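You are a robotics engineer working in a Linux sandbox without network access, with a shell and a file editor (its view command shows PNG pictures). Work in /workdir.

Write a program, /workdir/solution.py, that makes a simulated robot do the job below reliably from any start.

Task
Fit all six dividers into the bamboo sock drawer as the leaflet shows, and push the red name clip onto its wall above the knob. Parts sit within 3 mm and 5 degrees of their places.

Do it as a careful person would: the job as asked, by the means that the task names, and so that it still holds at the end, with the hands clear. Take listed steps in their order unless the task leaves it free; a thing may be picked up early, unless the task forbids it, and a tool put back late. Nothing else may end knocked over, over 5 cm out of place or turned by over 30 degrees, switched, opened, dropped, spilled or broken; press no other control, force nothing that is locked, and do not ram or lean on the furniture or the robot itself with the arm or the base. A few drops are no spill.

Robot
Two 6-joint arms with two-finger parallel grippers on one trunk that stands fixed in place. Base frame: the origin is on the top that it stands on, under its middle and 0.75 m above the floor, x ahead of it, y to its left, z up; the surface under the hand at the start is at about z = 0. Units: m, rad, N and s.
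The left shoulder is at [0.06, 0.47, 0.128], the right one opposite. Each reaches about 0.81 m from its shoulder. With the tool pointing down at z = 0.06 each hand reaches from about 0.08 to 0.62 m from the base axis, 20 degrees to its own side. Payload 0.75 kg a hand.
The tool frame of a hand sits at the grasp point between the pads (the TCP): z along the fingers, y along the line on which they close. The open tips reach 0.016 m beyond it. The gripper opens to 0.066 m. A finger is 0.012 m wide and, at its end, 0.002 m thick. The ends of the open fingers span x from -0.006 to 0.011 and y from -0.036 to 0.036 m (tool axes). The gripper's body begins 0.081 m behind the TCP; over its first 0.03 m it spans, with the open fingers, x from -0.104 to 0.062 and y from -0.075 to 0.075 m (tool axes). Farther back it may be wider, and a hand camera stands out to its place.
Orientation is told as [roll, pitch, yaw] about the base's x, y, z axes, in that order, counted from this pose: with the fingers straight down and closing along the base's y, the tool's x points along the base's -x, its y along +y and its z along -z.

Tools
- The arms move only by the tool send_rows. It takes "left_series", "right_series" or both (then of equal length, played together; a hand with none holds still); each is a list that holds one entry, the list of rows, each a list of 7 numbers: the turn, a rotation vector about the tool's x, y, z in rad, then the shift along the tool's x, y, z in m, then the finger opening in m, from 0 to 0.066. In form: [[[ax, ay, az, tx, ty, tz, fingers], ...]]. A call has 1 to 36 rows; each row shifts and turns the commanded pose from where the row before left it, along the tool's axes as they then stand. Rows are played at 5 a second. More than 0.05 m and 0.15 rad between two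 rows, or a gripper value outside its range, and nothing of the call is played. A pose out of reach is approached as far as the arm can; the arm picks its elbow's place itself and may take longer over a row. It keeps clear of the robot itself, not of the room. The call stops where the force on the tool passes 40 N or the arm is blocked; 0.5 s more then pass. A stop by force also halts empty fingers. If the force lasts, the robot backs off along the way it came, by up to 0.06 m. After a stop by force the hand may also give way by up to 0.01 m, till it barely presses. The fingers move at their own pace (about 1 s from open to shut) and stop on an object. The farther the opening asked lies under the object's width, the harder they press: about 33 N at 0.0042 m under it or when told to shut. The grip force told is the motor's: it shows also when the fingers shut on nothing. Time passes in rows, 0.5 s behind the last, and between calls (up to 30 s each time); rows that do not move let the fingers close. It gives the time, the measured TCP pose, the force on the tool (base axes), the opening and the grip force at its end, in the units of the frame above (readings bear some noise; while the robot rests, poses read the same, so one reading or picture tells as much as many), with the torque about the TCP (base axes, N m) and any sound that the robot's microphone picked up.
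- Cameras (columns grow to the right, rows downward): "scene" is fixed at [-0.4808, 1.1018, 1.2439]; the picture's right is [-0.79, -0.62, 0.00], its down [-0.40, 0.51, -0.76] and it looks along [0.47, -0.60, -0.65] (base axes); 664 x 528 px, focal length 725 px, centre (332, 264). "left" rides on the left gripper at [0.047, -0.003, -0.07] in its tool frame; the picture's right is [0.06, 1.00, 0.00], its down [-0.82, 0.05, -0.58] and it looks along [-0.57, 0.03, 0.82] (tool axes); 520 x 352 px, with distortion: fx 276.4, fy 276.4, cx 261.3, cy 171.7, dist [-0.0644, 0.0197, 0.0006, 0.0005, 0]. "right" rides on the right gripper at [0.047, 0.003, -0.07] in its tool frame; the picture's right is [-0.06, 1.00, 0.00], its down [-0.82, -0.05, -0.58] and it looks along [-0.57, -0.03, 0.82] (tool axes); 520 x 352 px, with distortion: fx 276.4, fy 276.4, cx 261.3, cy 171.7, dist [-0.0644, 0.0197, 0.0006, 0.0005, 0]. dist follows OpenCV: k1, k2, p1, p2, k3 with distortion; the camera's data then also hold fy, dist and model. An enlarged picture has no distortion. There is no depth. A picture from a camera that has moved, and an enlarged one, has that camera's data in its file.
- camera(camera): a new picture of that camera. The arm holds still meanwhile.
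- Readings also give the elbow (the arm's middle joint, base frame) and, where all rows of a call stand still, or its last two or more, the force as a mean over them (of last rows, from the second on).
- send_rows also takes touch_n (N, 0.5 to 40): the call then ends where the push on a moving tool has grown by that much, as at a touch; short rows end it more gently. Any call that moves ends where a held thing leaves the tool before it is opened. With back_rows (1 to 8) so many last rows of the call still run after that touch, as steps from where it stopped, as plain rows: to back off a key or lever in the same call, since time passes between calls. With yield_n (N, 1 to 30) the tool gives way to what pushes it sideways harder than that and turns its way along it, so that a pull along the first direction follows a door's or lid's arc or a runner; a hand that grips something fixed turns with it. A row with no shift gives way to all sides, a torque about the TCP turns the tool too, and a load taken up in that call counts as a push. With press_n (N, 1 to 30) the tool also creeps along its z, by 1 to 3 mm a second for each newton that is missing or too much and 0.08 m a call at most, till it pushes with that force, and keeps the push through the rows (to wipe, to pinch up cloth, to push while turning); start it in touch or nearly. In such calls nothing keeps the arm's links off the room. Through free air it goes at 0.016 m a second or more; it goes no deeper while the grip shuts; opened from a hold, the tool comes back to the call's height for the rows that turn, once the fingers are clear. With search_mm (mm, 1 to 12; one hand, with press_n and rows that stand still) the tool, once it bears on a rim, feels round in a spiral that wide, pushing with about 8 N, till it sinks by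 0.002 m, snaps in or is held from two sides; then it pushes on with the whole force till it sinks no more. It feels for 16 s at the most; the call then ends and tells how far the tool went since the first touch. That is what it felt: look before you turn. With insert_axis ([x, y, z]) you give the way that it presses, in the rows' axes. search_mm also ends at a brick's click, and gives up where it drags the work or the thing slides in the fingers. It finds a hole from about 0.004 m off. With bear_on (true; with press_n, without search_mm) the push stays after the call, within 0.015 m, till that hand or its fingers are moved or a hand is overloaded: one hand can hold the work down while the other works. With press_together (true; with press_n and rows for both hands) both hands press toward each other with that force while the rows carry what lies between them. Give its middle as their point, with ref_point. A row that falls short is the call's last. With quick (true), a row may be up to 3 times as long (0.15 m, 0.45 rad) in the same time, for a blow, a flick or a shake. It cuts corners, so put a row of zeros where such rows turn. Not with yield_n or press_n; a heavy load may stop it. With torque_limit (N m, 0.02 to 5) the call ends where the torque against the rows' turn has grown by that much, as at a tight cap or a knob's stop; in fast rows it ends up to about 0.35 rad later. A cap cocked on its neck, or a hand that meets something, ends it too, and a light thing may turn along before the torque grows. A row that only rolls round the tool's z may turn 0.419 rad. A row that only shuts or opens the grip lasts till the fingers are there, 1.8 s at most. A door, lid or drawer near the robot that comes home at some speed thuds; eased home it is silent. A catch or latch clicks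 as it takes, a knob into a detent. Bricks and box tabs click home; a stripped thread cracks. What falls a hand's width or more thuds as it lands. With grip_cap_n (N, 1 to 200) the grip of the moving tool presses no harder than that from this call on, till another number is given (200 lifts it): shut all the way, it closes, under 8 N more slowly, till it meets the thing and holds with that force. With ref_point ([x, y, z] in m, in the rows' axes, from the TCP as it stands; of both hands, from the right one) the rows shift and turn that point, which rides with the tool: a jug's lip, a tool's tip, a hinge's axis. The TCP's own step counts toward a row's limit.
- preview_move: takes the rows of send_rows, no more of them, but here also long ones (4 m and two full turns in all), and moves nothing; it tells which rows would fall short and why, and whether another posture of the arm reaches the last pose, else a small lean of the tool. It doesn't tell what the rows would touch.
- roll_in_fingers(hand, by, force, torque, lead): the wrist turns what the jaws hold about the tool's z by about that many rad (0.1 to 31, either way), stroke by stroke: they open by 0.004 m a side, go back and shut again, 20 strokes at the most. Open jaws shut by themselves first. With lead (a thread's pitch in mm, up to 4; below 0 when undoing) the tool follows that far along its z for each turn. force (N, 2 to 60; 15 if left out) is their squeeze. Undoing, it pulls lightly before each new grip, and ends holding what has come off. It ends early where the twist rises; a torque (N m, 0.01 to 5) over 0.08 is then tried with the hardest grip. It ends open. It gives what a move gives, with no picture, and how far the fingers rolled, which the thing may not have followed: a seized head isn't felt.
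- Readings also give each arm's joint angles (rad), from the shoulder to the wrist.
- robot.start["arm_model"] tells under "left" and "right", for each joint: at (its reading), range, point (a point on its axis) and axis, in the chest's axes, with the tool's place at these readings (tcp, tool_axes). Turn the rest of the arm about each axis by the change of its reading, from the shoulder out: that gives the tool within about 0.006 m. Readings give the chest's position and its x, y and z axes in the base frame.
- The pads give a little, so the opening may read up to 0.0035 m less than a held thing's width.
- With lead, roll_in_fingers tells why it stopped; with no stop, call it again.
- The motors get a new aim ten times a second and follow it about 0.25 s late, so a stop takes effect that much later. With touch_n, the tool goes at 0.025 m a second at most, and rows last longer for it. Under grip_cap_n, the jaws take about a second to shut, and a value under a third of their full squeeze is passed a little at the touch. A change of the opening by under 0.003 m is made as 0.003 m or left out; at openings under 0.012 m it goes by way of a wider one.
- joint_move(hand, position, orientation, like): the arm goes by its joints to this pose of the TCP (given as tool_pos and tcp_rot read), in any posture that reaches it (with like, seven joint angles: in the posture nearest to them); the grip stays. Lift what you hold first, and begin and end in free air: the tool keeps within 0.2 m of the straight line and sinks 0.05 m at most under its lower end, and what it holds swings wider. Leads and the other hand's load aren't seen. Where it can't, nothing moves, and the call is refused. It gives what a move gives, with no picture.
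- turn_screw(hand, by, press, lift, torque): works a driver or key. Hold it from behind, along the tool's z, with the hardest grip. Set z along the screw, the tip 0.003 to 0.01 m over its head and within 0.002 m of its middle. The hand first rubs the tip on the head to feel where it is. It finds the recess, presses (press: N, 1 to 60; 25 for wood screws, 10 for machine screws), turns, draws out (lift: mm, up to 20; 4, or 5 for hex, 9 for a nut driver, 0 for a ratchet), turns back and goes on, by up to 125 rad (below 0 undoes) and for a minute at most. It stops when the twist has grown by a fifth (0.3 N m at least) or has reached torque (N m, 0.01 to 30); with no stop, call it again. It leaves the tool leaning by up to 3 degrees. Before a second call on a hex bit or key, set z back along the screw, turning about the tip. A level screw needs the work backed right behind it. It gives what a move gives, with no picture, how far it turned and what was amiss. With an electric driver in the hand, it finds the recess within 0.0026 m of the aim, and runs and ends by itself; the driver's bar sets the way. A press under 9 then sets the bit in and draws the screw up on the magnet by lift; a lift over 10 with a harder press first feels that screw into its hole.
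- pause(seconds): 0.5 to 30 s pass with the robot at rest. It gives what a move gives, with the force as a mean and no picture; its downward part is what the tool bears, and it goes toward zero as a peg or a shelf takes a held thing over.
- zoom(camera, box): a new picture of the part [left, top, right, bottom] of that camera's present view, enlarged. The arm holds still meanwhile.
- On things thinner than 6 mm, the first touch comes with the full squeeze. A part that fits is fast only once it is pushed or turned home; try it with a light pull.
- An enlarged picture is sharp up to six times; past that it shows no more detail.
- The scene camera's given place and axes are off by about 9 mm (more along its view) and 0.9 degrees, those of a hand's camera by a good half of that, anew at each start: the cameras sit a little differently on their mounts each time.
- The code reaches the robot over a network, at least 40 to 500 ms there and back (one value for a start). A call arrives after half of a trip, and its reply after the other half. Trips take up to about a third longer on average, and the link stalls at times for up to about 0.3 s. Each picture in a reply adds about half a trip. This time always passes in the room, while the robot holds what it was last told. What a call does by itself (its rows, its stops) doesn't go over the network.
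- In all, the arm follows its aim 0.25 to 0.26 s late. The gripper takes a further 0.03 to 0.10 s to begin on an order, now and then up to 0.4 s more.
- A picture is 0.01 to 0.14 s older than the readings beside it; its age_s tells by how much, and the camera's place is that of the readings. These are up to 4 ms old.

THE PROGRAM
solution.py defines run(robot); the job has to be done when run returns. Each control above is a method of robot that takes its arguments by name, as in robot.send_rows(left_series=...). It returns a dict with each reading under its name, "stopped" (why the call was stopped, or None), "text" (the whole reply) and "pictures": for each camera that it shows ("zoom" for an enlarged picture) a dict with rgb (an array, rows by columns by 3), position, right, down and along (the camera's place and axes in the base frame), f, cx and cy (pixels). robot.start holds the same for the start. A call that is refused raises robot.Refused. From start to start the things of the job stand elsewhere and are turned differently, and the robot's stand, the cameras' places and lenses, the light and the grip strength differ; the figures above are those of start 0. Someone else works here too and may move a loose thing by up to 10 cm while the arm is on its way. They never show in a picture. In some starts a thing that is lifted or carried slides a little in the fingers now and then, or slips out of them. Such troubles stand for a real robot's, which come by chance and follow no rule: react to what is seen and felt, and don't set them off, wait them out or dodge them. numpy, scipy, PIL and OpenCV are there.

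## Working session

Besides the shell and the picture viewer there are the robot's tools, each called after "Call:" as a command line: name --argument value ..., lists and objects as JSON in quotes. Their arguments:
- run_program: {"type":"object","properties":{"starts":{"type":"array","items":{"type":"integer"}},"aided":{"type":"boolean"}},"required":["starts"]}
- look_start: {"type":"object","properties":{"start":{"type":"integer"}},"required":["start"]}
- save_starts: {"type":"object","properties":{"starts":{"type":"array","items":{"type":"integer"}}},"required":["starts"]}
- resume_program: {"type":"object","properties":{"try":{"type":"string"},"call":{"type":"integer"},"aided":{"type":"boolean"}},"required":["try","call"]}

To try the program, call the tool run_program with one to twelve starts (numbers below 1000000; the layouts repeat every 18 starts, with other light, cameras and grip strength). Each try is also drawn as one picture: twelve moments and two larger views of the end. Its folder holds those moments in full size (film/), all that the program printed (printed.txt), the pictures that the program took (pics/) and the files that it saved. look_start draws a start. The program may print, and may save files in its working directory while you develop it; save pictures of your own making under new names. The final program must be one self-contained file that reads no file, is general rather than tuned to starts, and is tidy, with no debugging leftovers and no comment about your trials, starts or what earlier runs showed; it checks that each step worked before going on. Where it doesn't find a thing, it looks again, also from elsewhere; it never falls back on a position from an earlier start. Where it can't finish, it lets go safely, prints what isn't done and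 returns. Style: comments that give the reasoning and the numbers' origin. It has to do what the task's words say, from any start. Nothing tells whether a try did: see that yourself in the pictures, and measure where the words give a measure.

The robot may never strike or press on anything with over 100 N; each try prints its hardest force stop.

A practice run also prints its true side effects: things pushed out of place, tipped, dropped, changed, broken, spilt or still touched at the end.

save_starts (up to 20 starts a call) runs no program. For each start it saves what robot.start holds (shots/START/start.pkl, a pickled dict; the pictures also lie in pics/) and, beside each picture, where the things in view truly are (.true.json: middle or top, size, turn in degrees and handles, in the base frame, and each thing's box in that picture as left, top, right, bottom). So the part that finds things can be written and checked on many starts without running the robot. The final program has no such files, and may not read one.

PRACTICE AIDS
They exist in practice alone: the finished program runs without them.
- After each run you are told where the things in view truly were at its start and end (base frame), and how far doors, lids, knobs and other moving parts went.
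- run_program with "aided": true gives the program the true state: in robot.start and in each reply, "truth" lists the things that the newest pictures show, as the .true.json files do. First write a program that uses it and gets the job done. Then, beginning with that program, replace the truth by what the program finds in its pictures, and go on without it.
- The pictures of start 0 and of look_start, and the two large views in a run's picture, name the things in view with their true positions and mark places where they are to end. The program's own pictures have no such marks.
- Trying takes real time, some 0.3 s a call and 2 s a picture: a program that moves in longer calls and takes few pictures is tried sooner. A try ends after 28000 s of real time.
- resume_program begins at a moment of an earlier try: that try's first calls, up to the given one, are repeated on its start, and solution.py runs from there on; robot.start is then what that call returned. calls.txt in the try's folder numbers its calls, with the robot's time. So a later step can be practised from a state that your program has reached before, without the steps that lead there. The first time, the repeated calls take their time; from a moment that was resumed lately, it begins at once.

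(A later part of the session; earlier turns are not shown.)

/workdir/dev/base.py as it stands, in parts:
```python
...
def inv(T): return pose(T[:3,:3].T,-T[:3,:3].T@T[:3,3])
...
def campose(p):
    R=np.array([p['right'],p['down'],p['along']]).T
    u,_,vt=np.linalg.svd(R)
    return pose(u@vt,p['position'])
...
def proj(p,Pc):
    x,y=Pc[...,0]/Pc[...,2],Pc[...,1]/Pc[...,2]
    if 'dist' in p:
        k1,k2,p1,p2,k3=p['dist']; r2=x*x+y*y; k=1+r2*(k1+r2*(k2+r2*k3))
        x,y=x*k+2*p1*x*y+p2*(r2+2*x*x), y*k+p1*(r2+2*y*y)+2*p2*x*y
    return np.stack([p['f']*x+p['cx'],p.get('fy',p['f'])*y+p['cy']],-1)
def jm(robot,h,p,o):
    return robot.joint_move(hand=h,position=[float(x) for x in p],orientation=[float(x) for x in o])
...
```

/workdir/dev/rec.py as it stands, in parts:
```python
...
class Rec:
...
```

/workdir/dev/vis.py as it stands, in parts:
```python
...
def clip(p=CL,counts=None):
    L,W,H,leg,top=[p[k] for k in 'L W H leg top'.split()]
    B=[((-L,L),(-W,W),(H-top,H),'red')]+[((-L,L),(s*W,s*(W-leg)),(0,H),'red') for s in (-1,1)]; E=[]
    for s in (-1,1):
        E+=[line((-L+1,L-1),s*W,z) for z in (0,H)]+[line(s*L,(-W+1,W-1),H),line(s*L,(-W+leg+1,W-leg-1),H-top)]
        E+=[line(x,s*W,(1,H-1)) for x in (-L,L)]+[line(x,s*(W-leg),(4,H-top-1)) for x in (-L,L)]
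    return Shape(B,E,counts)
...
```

```bash
mkdir -p /workdir/src; cd /workdir/src; cat > p1_geometry.py <<'EOF'
"""Fits six dividers into the sock drawer and pushes the name clip onto its front wall.

The leaflet's order: two long dividers (slots up), four short ones across them (slots down),
then the clip above the knob with its label outward.

The grooves leave about a millimetre of play, while the arms are off by a centimetre and some
degrees. So everything rests on fitting the parts' known outlines to pictures: first to map
the table and to calibrate both arms, then to measure each held part against the drawer while
the free hand watches from the side.
"""
import itertools

import cv2
import numpy as np
from scipy.optimize import least_squares

MM = 1e-3
DEG = np.pi / 180


class Trouble(Exception):
    """A step did not work."""


# ---------------------------------------------------------------------------------------------
# Poses (4 x 4 matrices)
# ---------------------------------------------------------------------------------------------

def pose(rotation=np.eye(3), place=(0, 0, 0)):
    T = np.eye(4)
    T[:3, :3], T[:3, 3] = rotation, place
    return T


def matrix(vector):
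    return cv2.Rodrigues(np.array(vector, float))[0]


def rotvec(R):
    axis = np.array([R[2, 1] - R[1, 2], R[0, 2] - R[2, 0], R[1, 0] - R[0, 1]]) / 2
    sin, cos = np.linalg.norm(axis), (np.trace(R) - 1) / 2
    if sin < 1e-6:
        return axis if cos > 0 else cv2.Rodrigues(np.array(R))[0].ravel()
    return axis * np.arctan2(sin, cos) / sin


def shift(x=0.0, y=0.0, z=0.0):
    return pose(place=(x, y, z))


def turn(x=0.0, y=0.0, z=0.0):
    return pose(matrix((x, y, z)))


def inverse(T):
    return pose(T[:3, :3].T, -T[:3, :3].T @ T[:3, 3])


def apply(T, points):
    return np.asarray(points) @ T[:3, :3].T + T[:3, 3]


def nudge(T, step):
    """T shifted by step[:3] and turned about its own origin by step[3:], in base axes."""
    return pose(matrix(step[3:]) @ T[:3, :3], T[:3, 3] + step[:3])


def offset(T, origin):
    """The step with which nudge takes origin to T."""
    return np.r_[T[:3, 3] - origin[:3, 3], rotvec(T[:3, :3] @ origin[:3, :3].T)]


def heading(T):
    return np.arctan2(T[1, 0], T[0, 0])


def unit(vectors):
    return vectors / (np.linalg.norm(vectors, axis=-1, keepdims=True) + 1e-12)


def span(reach, step):
    """Evenly spaced values from -reach to reach, zero among them."""
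    return np.linspace(-reach, reach, 2 * int(np.ceil(reach / step - 1e-9)) + 1)


EOF
cat > p2_shapes.py <<'EOF'
# ---------------------------------------------------------------------------------------------
# What the things look like. Sizes are in mm, measured on the parts in enlarged pictures. Each
# thing's origin is the middle of its foot, with x along its length and z up.
# ---------------------------------------------------------------------------------------------

# Typical RGB of each material's upward and sideward faces. Only the ratios between neighbouring
# faces are used, which neither exposure nor a colour cast changes.
COLOURS = {
    'beyond': ((150, 150, 140), (150, 150, 140)),
    'mat': ((125, 125, 125), (125, 125, 125)),
    'table': ((185, 135, 92), (150, 100, 60)),
    'ply': ((205, 160, 100), (150, 105, 60)),
    'block': ((140, 100, 70), (90, 60, 40)),
    'bamboo': ((245, 205, 125), (175, 125, 55)),
    'floor': ((220, 172, 102), (175, 125, 55)),
    'groove': ((140, 100, 50), (100, 65, 25)),
    'green': ((120, 200, 175), (55, 125, 105)),
    'white': ((235, 235, 235), (160, 160, 152)),
    'red': ((215, 90, 75), (150, 45, 40)),
    'dark': ((55, 50, 47), (45, 42, 40)),
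}
MATERIAL = {name: i for i, name in enumerate(COLOURS)}
# Log brightness, red against green and green against blue. The last two weigh more, because
# shadows hardly change them.
SHADE_AXES = np.array([[1 / 3, 1.5, 0], [1 / 3, -1.5, 1.2], [1 / 3, 0, -1.2]], np.float32)


def shade(rgb):
    return np.log(np.asarray(rgb, np.float32) + 12) @ SHADE_AXES


SHADES = shade(list(COLOURS.values()))

MAT_Z = 8.5 * MM                      # top of the work board, above the table
RIM, FLOOR = 72 * MM, 12 * MM         # the drawer's, above its foot
LONG_GROOVES = (-32, 32)              # across the drawer; also the short dividers' slots
SHORT_GROOVES = (-93, -31, 31, 93)    # along the drawer; also the long dividers' slots
KNOB = np.array([0, -120, 38]) * MM   # middle of the knob's head


class Shape:
    """A solid made of boxes, with points a millimetre apart along its telling edges."""

    def __init__(self, boxes, edges=()):
        sides = np.array([box[:3] for box in boxes], float) * MM
        self.low, self.high = sides.min(2), sides.max(2)
        self.material = np.array([MATERIAL[box[3]] for box in boxes])
        self.corners = np.array(list(itertools.product(*zip(self.low.min(0), self.high.max(0)))))
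        self.half_length, self.half_width, self.height = self.high.max(0)
        if edges:
            ends = np.array([[[v[k] if isinstance(v, tuple) else v for v in edge] for k in (0, 1)]
                             for edge in edges], float) * MM
            along = ends[:, 1] - ends[:, 0]
            counts = np.round(np.linalg.norm(along, axis=1) / MM).astype(int)
            edge = np.repeat(np.arange(len(edges)), counts)
            self.count = counts[edge]
            self.rank = np.concatenate([np.arange(n) - n // 2 for n in counts])
            fraction = (self.rank + self.count // 2 + 0.5) / self.count
            self.points = ends[edge, 0] + fraction[:, None] * along[edge]
            self.tangents = unit(along[edge])


def drawer_shape():
    """330 x 210 x 72; 6 mm walls with a 5 mm lining, in which the grooves are 6.2 mm wide."""
    boxes, edges = [((-164, 164), (-104, 104), (0, 12), 'floor')], []
    walls = ((165, 105, SHORT_GROOVES, False), (105, 165, LONG_GROOVES, True))
    for (half, out, grooves, swap), s in itertools.product(walls, (-1, 1)):
        outer, back, inner = s * out, s * (out - 6), s * (out - 11)
        wall = [((-half, half), (outer, back), (0, 72), 'bamboo')]
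        lines = [((2 - half, half - 2), outer, z) for z in (0, 72)]
        lines.append((s * half * (-1 if swap else 1), outer, (3, 69)))
        cuts = [6 - half] + [g + k * 3.1 for g in grooves for k in (-1, 1)] + [half - 6]
        for a, b in zip(cuts[::2], cuts[1::2]):
            wall.append(((a, b), (back, inner), (0, 72), 'bamboo'))
            lines += [((a + 7, b - 7), inner, z) for z in (12, 72)]
        for g in grooves:  # a thin skin gives each groove its shadowed colour
            wall.append(((g - 3.1, g + 3.1), (back, back - s * 0.05), (12, 71.9), 'groove'))
            for k in (-1, 1):
                wall.append(((g + k * 3.1, g + k * 3.05), (back, inner + s * 0.05), (12, 71.9),
                             'groove'))
                lines.append((g + k * 3.1, inner, (16, 67)))
        boxes += [(b[1], b[0], *b[2:]) if swap else b for b in wall]
        edges += [(e[1], e[0], e[2]) if swap else e for e in lines]
    return Shape(boxes, edges)


def divider_shape(half, slots, slot_width, slots_up, material):
    """5 thick and 58 high, with slots 30 deep. Edges stop short of the chamfered corners."""
    back, root, mouth, way = (0, 28, 58, 1) if slots_up else (58, 30, 0, -1)
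    flanks = [g + k * slot_width / 2 for g in slots for k in (-1, 1)]
    cuts = [-half] + flanks + [half]
    teeth = list(zip(cuts[::2], cuts[1::2]))
    boxes = [((-half, half), (-2.5, 2.5), (back, root), material)]
    boxes += [(tooth, (-2.5, 2.5), (0, 58), material) for tooth in teeth]
    edges = [(x, (-1.5, 1.5), 58) for x in (-half, half)]
    for y in (-2.5, 2.5):
        edges += [((4 - half, half - 4), y, back)] + [((a + 4, b - 4), y, mouth) for a, b in teeth]
        edges += [(x, y, (5, 56)) for x in (-half, half)]
        edges += [(x, y, (root + 2 * way, mouth - 6 * way)) for x in flanks]
        edges += [((g - 2, g + 2), y, root) for g in slots]
    return Shape(boxes, edges)


def clip_shape():
    """A channel 48 x 18 x 26, open below. Its label is on the +y side."""
    boxes, edges = [((-24, 24), (-9, 9), (23, 26), 'red')], []
    for s in (-1, 1):
        boxes.append(((-24, 24), (9 * s, 6 * s), (0, 26), 'red'))
        edges += [((-23, 23), 9 * s, 0), ((-23, 23), 9 * s, 26), (24 * s, (-8, 8), 26)]
        edges += [(x, 9 * s, (1, 25)) for x in (-24, 24)]
    return Shape(boxes, edges)


def board_shape():
    """A grey mat of 856 x 376 with a plywood border, and the table round it."""
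    boxes = [((-428, 428), (-188, 188), (-1, 0), 'mat'),
             ((-440, 440), (-200, 200), (-8.5, -1), 'ply'),
             ((-1200, 1200), (-450, 450), (-30, -8.5), 'table')]
    edges = [e for s in (-1, 1) for e in (((-425, 425), 188 * s, 0), (428 * s, (-185, 185), 0))]
    return Shape(boxes, edges)


def hand_shape(opening):
    """The gripper in its tool frame, a little oversize: it serves to tell what it hides."""
    boxes = [((-25, 25), (-78, 78), (-118, -76)), ((-35, 35), (-35, 35), (-230, -118)),
             ((-115, -35), (-30, 30), (-160, -90)), ((20, 66), (-11, 11), (-96, -84))]
    for s in (-1, 1):
        inner = opening / 2 / MM - 0.5
        boxes.append(((-32, 32), (s * inner, s * (inner + 24)), (-76, -45)))
        for back in (4, 8, 13, 19, 26, 34, 46, 62):  # the fingers taper toward their tips
            outer = inner + min(3 + 0.45 * back, 24)
            boxes.append(((-2.5 - 0.36 * back, 10 + 0.2 * back), (s * inner, s * outer),
                          (17 - back, 17 - 0.7 * back + 3)))
    return Shape([(*box, 'dark') for box in boxes])


DRAWER, CLIP, BOARD = drawer_shape(), clip_shape(), board_shape()
LONG = divider_shape(157.3, SHORT_GROOVES, 6.8, True, 'green')
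SHORT = divider_shape(97.5, LONG_GROOVES, 6.4, False, 'white')
LIMB = Shape([((-35, 60), (-40, 40), (-40, 330), 'dark')])


class Body:
    """A shape at a pose."""

    def __init__(self, shape, T):
        self.shape, self.T = shape, T

    def corners(self):
        return apply(self.T, self.shape.corners)

    def middle(self):
        return self.corners().mean(0)


def cast(origin, rays, bodies):
    """For each ray: how far along it the first body is, its material, and 1 for a side face."""
    depth = np.full(len(rays), np.inf)
    material, sideward = np.zeros((2, len(rays)), int)
    for body in bodies:
        R = body.T[:3, :3]
        start, local = (origin - body.T[:3, 3]) @ R, (rays @ R).astype(np.float32)
        slope = 1 / np.where(np.abs(local) < 1e-9, 1e-9, local)
        low, high = np.float32(body.shape.low - start), np.float32(body.shape.high - start)
        a, b = low.min(0) * slope, high.max(0) * slope
        leave = np.maximum(a, b).min(1)
        i = np.flatnonzero((np.minimum(a, b).max(1) <= leave) & (leave > 0))
        if not len(i):
            continue
        a, b = (side.T[:, None, :] * slope[i].T[:, :, None] for side in (low, high))
        faces = np.minimum(a, b)
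        enter = faces.max(0)
        enter[(enter > np.maximum(a, b).min(0)) | (enter <= 0)] = np.inf
        row, box = np.arange(len(i)), enter.argmin(1)
        axis = faces[:, row, box].argmax(0)
        nearer = enter[row, box] < depth[i]
        depth[i[nearer]] = enter[row, box][nearer]
        material[i[nearer]] = body.shape.material[box[nearer]]
        sideward[i[nearer]] = (-np.sign(local[i, axis]) * R[2, axis] < 0.7)[nearer]
    return depth, material, sideward


EOF
cat > p3_vision.py <<'EOF'
# ---------------------------------------------------------------------------------------------
# Fitting outlines to pictures
# ---------------------------------------------------------------------------------------------

class Outline:
    """Edge points as a view should show them.

    owner: index of the body; points: base frame; pixels; normals: across the edge in the
    picture; change: the step in shade that is expected along that normal.
    """

    def __init__(self, owner, points, pixels, normals, change):
        self.owner, self.points, self.pixels, self.normals = owner, points, pixels, normals
        self.change, self.contrast = change, np.linalg.norm(change, axis=1)


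def agreement(step, size):
    """A step along the expected change of shade, discounted where the whole step (of that size)
    points elsewhere: fully up to 45 degrees off, not at all from 73 degrees on."""
    return np.maximum(step, 0) * np.clip((step / (size + 1e-6) - 0.3) / 0.4, 0, 1)


FULL_EDGE = 0.35  # an edge with this share of the typical contrast counts in full


class View:
    """A picture, where its camera is thought to be (T) and how well that was known beforehand."""

    def __init__(self, picture, T, doubt):
        self.lens, self.f = picture, picture['f']
        self.rgb = np.ascontiguousarray(picture['rgb'], np.uint8)
        self.soft = cv2.GaussianBlur(self.rgb.astype(np.float32), (0, 0), 0.7)
        self.size = np.array(self.rgb.shape[1::-1])
        self.T, self.expected, self.doubt = T, T, doubt
        self.slopes, self.maps = {}, {}

    def pixels(self, local):
        """Pixels of points given in the camera's axes; whole numbers are pixel middles."""
        lens, depth = self.lens, np.maximum(local[..., 2], 1e-3)
        x, y = np.clip(local[..., 0] / depth, -3, 3), np.clip(local[..., 1] / depth, -3, 3)
        if lens.get('dist') is not None:
            k1, k2, p1, p2, k3 = map(float, lens['dist'])
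            r2 = x * x + y * y
            k = 1 + r2 * (k1 + r2 * (k2 + r2 * k3))
            x, y = (x * k + 2 * p1 * x * y + p2 * (r2 + 2 * x * x),
                    y * k + p1 * (r2 + 2 * y * y) + 2 * p2 * x * y)
        return np.stack([self.f * x + lens['cx'] - 0.5,
                         lens.get('fy', self.f) * y + lens['cy'] - 0.5], -1)

    def project(self, points):
        return self.pixels(apply(inverse(self.T), points))

    def rays(self, pixels):
        lens = self.lens
        K = np.array([[self.f, 0, lens['cx'] - 0.5], [0, lens.get('fy', self.f), lens['cy'] - 0.5],
                      [0, 0, 1]])
        dist = None if lens.get('dist') is None else np.array(lens['dist'], float)
        flat = cv2.undistortPoints(np.array(pixels, float).reshape(-1, 1, 2), K, dist)[:, 0]
        return np.c_[flat, np.ones(len(flat))] @ self.T[:3, :3].T

    def on_level(self, pixels, z):
        """Where the pixels' rays meet the level z (far off for rays that never do)."""
        rays = self.rays(pixels)
        return self.T[:3, 3] + rays * ((z - self.T[2, 3]) / np.minimum(rays[:, 2], -1e-3))[:, None]

    def shows(self, pixels, margin=3):
        return ((pixels > margin) & (pixels < self.size - 1 - margin)).all(-1)

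    def colours(self, pixels):
        pixels = np.float32(pixels)
        return cv2.remap(self.soft, pixels[..., 0], pixels[..., 1], cv2.INTER_LINEAR,
                         borderMode=cv2.BORDER_REPLICATE)

    def outline(self, bodies, world, spacing=4, whole=False):
        """The bodies' edge points that nothing in the world hides, spacing pixels apart."""
        eye, found = self.T[:3, 3], []
        for owner, body in enumerate(bodies):
            shape = body.shape
            points = apply(body.T, shape.points)
            pixels = self.project(points)
            i = np.flatnonzero(((points - eye) @ self.T[:3, 2] > 0.02)
                               & self.shows(pixels, -300 if whole else 3))
            tangents = shape.tangents[i] @ body.T[:3, :3].T
            along = self.project(points[i] + tangents * MM) - pixels[i]
            pitch = np.linalg.norm(along, axis=1) + 1e-6
            keep = ((shape.rank[i] % np.ceil(spacing / pitch).astype(int) == 0)
                    & (pitch * shape.count[i] > 1.5))
            i = i[keep]
            found.append((np.full(len(i), owner), points[i], pixels[i], tangents[keep], along[keep]))
        owner, points, pixels, tangents, along = map(np.concatenate, zip(*found))
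        # Rays about a pixel to either side of each point tell which two faces meet there.
        rays = points - eye
        distance = np.linalg.norm(rays, axis=1)
        aside = unit(np.cross(rays, tangents)) * (1.2 * distance / self.f)[:, None]
        normals = unit(along) @ [[0, 1], [-1, 0]]
        normals *= np.sign(((self.project(points + aside) - pixels) * normals).sum(1))[:, None]
        depth, material, sideward = (a.reshape(3, -1) for a in
                                     cast(eye, np.r_[rays, rays + aside, rays - aside], world))
        change = SHADES[material[1], sideward[1]] - SHADES[material[2], sideward[2]]
        keep = (((1 - depth[0]) * distance < 0.7 * MM) & ((1 - depth.min(0)) * distance < 15 * MM)
                & (np.linalg.norm(change, axis=1) > 0.2) & (material != MATERIAL['dark']).all(0))
        return Outline(owner[keep], points[keep], pixels[keep], normals[keep], change[keep])

    def match(self, outline, reach):
        """For each point: how far along its normal the picture's edge is, and a weight (0 to 1)."""
        steps = np.arange(-reach - 2, reach + 2.01, 0.5)
        pixels = outline.pixels[:, None] + steps[:, None] * outline.normals[:, None]
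        along = (outline.normals @ [[0, 1], [-1, 0]])[:, None]
        rgb = sum(self.colours(pixels + k * along) for k in (-1.2, 0, 1.2)) / 3
        shades, steps = shade(rgb), steps[2:-2]
        change = shades[:, 4:] - shades[:, :-4]
        strength = agreement((change * unit(outline.change)[:, None]).sum(-1),
                             np.linalg.norm(change, axis=-1))
        # The slope of a logarithm peaks on an edge's dark side; times the brightness it doesn't.
        slope = strength * ((rgb[:, 4:] + rgb[:, :-4]).mean(-1) / 2 + 12)
        merit = np.minimum(strength / (FULL_EDGE * outline.contrast[:, None]), 1) + 0.1 * strength
        peak = ((slope[:, 1:-1] >= slope[:, :-2]) & (slope[:, 1:-1] > slope[:, 2:])
                & (strength[:, 1:-1] > 0.045))  # above the cameras' grain
        score = peak * merit[:, 1:-1] * np.exp(-0.5 * (steps[1:-1] / reach) ** 2)
        row, best = np.arange(len(score)), score.argmax(1) + 1
        a, b, c = (slope[row, best + k] for k in (-1, 0, 1))
        gap = steps[best] + 0.25 * (a - c) / np.minimum(a - 2 * b + c, -1e-6)
        weight = np.where(score.max(1) > 0, np.minimum(merit[row, best], 1), 0)
        return np.where(weight > 0, gap, 0), weight

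    def edge_map(self, change, sector, slack):
        """How well an edge of this change and direction (16 sectors) shows near each pixel."""
        key = (*change, sector, slack)
        if key not in self.maps:
            if not self.slopes:
                down, right = (2 * g for g in np.gradient(shade(self.soft), axis=(0, 1)))
                for k in range(8):
                    g = right * float(np.cos(k * np.pi / 8)) + down * float(np.sin(k * np.pi / 8))
                    self.slopes[k] = g, np.sqrt(np.einsum('ijk,ijk->ij', g, g))
            way = unit(change)[None] * (1 if sector < 8 else -1)
            across, size = self.slopes[sector % 8]
            along = cv2.transform(self.slopes[(sector + 4) % 8][0], way)
            strength = agreement(cv2.transform(across, way), size) - np.abs(along) - 0.02
            merit = np.uint8(255 * np.clip(strength / (FULL_EDGE * np.linalg.norm(change)), 0, 1))
            disc = cv2.getStructuringElement(cv2.MORPH_ELLIPSE, (2 * slack + 1, 2 * slack + 1))
            self.maps[key] = cv2.GaussianBlur(cv2.dilate(merit, disc), (0, 0), 0.6 * slack)
        return self.maps[key]

    def rate(self, outline, moves, slack, most=120):
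        """For each of many moves (poses, applied in the base frame): how well the outline would
        lie on edges after it, give or take slack pixels. What leaves the picture counts a fifth."""
        moves = np.float32(inverse(self.T) @ moves)
        sectors = np.round(np.arctan2(*outline.normals.T[::-1]) * 8 / np.pi).astype(int) % 16
        chosen = np.unique(np.linspace(0, len(sectors) - 1, most).astype(int))
        total = np.zeros(len(moves))
        if len(sectors):
            local = moves[:, :3] @ np.float32(np.c_[outline.points[chosen], np.ones(len(chosen))]).T
            pixels = np.round(self.pixels(local.transpose(2, 0, 1))).astype(int)
            inside, pixels = self.shows(pixels, 0), np.clip(pixels, 0, self.size - 1)
            for i, shown, at in zip(chosen, inside, pixels):
                merit = self.edge_map(outline.change[i], sectors[i], slack)[at[:, 1], at[:, 0]]
                total += np.where(shown, merit / 255, 0.2)
        return total / max(len(chosen), 1)


class Fit:
    """Moves cameras and bodies till the bodies' outlines lie on the pictures' edges.

    beliefs: for each body that may move, (body, parent, pose, doubt): it is expected at that
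    pose, relative to the parent if there is one, with these six standard deviations along and
    about its own axes. reaches: how many pixels far edges are sought, round by round.
    """

    def __init__(self, views, bodies, world, beliefs=(), reaches=(6, 4, 3, 2, 2), cameras=True):
        self.views, self.bodies = views, bodies
        beliefs = list(beliefs) + [(v, None, v.expected, v.doubt) for v in views if cameras]
        self.slots = {b[0]: slice(6 * i, 6 * i + 6) for i, b in enumerate(beliefs)}
        for reach in reaches:
            J, gap, weight = self.edge_rows(world, reach)
            B, miss = self.belief_rows(beliefs)
            step = np.zeros(J.shape[1])
            for scale in np.geomspace(reach, max(reach / 4, 0.5), 6):  # Geman-McClure weights
                trust = weight / (1 + ((gap - J @ step) / scale) ** 2) ** 2
                self.information = J.T @ (trust[:, None] * J) + B.T @ B
                step = np.linalg.solve(self.information, J.T @ (trust * gap) - B.T @ miss)
            for thing, slot in self.slots.items():
                thing.T = nudge(thing.T, step[slot])
        self.hits = weight * (np.abs(gap - J @ step) < 1)

    def edge_rows(self, world, reach):
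        rows = []
        for v, view in enumerate(self.views):
            outline = view.outline(self.bodies, world)
            points, n = outline.points, len(outline.points)
            gap, weight = view.match(outline, reach) if n else np.zeros((2, 0))
            across = np.stack([((view.project(points + 1e-5 * axis) - outline.pixels)
                                * outline.normals).sum(1) / 1e-5 for axis in np.eye(3)], 1)
            J = np.zeros((n, 6 * len(self.slots)))
            movers = [(view, np.ones(n, bool), -1)]
            movers += [(body, outline.owner == i, 1) for i, body in enumerate(self.bodies)]
            for thing, own, sign in movers:
                if thing in self.slots:
                    lever = np.cross(points[own] - thing.T[:3, 3], across[own])
                    J[own, self.slots[thing]] = sign * np.c_[across[own], lever]
            rows.append((J, gap, weight, outline.owner, np.full(n, v)))
        J, gap, weight, self.owner, self.seen_in = map(np.concatenate, zip(*rows))
        return J, gap, weight

    def belief_rows(self, beliefs):
        B, miss = np.zeros((6 * len(beliefs),) * 2), np.zeros(6 * len(beliefs))
        for thing, parent, T, doubt in beliefs:
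            T = T if parent is None else parent.T @ T
            scale = np.kron(np.eye(2), T[:3, :3].T) / np.array(doubt)[:, None]
            slot = self.slots[thing]
            B[slot, slot], miss[slot] = scale, scale @ offset(thing.T, T)
            if parent in self.slots:
                carried = np.eye(6)
                carried[:3, 3:] = np.cross(T[:3, 3] - parent.T[:3, 3], np.eye(3))
                B[slot, self.slots[parent]] = -scale @ carried
        return B, miss

    def share(self, body=None, view=None, least=12):
        """The share of the expected edge points that were found; fewer than least count as 0."""
        own = np.ones(len(self.hits), bool)
        if body is not None:
            own &= self.owner == self.bodies.index(body)
        if view is not None:
            own &= self.seen_in == self.views.index(view)
        return self.hits[own].mean() if own.sum() >= least else 0.0

    def covariance(self, thing):
        return np.linalg.inv(self.information)[self.slots[thing], self.slots[thing]]


def doubt(metres, radians):
    return [metres] * 3 + [radians] * 3


def standing(metres, radians):
    """The doubt about a thing that stands upright on a level."""
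    return [metres, metres, 0.1 * MM, 0.0005, 0.0005, radians]


def distinct(scores, places, apart, count):
    """Indices of the best scores whose places (rows of numbers) lie apart."""
    scores, chosen = np.array(scores, float), []
    while len(chosen) < count and scores.max(initial=0) > 0:
        chosen.append(scores.argmax())
        scores[np.abs(places - places[chosen[-1]]).max(1) < apart] = 0
    return chosen


def orient(view, bodies, world, reach):
    """Finds the pose of a camera that may be turned by reach (rad) from where it was expected."""
    outline = view.outline(bodies, world, spacing=8)
    steps = np.array(list(itertools.product(span(reach, 0.012), span(reach, 0.012),
                                            span(reach, 0.025), span(reach / 8, 0.01))))
    poses = np.array([view.T @ pose(matrix(s[:3]), (0, 0, s[3])) for s in steps])
    scores = view.rate(outline, view.T @ np.linalg.inv(poses), slack=2)
    results = []
    for i in distinct(scores, steps[:, :2], 0.02, 3):
        view.T = poses[i]
        results.append((Fit([view], bodies, world, reaches=(8, 5, 3, 2, 2)), view.T))
    if not results:
        return None
    fit, view.T = max(results, key=lambda result: result[0].share(least=60))
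    return fit


def straight_edges(view, z, shortest, longest, where):
    """The picture's straight edges, taken to lie level at z: (middle, direction, length)."""
    if not hasattr(view, 'segments'):
        detector, shades = cv2.createLineSegmentDetector(), shade(view.soft)
        planes = [cv2.cvtColor(view.rgb, cv2.COLOR_RGB2GRAY),
                  np.uint8(np.clip(100 + 70 * (shades[..., 1] + shades[..., 2]), 0, 255))]
        found = [detector.detect(plane)[0] for plane in planes]
        view.segments = np.concatenate([np.zeros((1, 1, 4))] + [f for f in found if f is not None])
    ends = view.on_level(view.segments.reshape(-1, 2), z).reshape(-1, 2, 3)
    middle, along = ends.mean(1), ends[:, 1] - ends[:, 0]
    length, angle = np.linalg.norm(along, axis=1), np.arctan2(along[:, 1], along[:, 0])
    usable = (length > shortest) & (length < longest) & where(middle)
    places = np.c_[middle, length / 4]
    return [(middle[i], angle[i], length[i]) for i in distinct(length * usable, places, 3 * MM, 70)]


def candidates(view, shape, rests, world, where, count, slack=2):
    """The likeliest poses of a shape, from the picture's straight edges.

    rests: (T, z, half) for each edge of the shape that may be the one seen: T puts that edge
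    on the x axis, z is its height above the table and half is half its length.
    """
    poses, scores = [], []
    for rest, z, half in rests:
        for middle, angle, length in straight_edges(view, z, min(0.8 * half, 0.03), 2.2 * half, where):
            slides = np.array([turn(z=a) @ shift(x=x) for a in span(0.001 / length, 0.003 / half)
                               for x in span(max(half - length / 2, 0) + 4 * MM, 4 * MM)])
            for flip in (0, np.pi):
                frame = shift(*middle) @ turn(z=angle + flip)
                body = Body(shape, frame @ rest)
                outline = view.outline([body], world + [body], spacing=8, whole=True)
                if len(outline.points) >= 8:
                    rating = view.rate(outline, frame @ slides @ inverse(frame), slack)
                    poses.append(frame @ slides[rating.argmax()] @ rest)
                    scores.append(rating.max() * where(poses[-1][None, :3, 3])[0])
    if not poses:
        return []
    corners = np.array([apply(T, shape.corners) for T in poses])
    places = np.c_[corners.min(1), corners.max(1)]
    return [poses[i] for i in distinct(scores, places, 8 * MM, count) if scores[i] > 0.3]


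def upright_rests(shape, half_length=None, half_width=None, ends=False):
    """The top edges of a shape that stands on the mat, as candidates wants them."""
    a, b = half_length or shape.half_length, half_width or shape.half_width
    rests = [(shift(y=b, z=-shape.height), MAT_Z + shape.height, a)]
    if ends:
        rests.append((shift(y=a, z=-shape.height) @ turn(z=np.pi / 2), MAT_Z + shape.height, b))
    return rests


EOF
cat > /workdir/dev/build.sh <<'EOF'
#!/bin/sh
cd /workdir; cat src/p*.py > dev/main.py
EOF
chmod +x /workdir/dev/build.sh; /workdir/dev/build.sh
cat > /workdir/solution.py <<'EOF'
import numpy as np, sys, time, pickle
sys.path.insert(0,'/workdir/dev')
from rec import Rec
from base import *
import itertools
def run(robot):
    robot=Rec(robot); p=robot.start['pictures']['scene']
    uv=proj(p,apply(inv(campose(p)),list(itertools.product((.15,.62),(-.4,.62),(0,.08)))))
    box=[*np.maximum(uv.min(0),0),*np.minimum(uv.max(0),(664,528))]; box=[float(b) for b in box]
    robot.zoom(camera='scene',box=box)
    jm(robot,'left',[.3,.40,.2],[0,0,-.3]); jm(robot,'right',[.28,-.5,.2],[0,0,0])
    robot.zoom(camera='scene',box=box)
    jm(robot,'left',[.14,.27,.16],[0,0,-.8]); jm(robot,'right',[.14,-.27,.16],[0,0,.8])
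    robot.zoom(camera='scene',box=box)
    jm(robot,'left',[.33,.15,.28],[0,.2,0]); robot.camera(camera='left'); jm(robot,'right',[.3,-.18,.24],[0,.2,0]); robot.camera(camera='right')
    jm(robot,'left',[.36,.42,.26],[0,.1,0]); robot.camera(camera='left'); jm(robot,'right',[.3,-.12,.24],[0,-.3,1.2]); robot.camera(camera='right')
EOF
```

```text
(no output)
```

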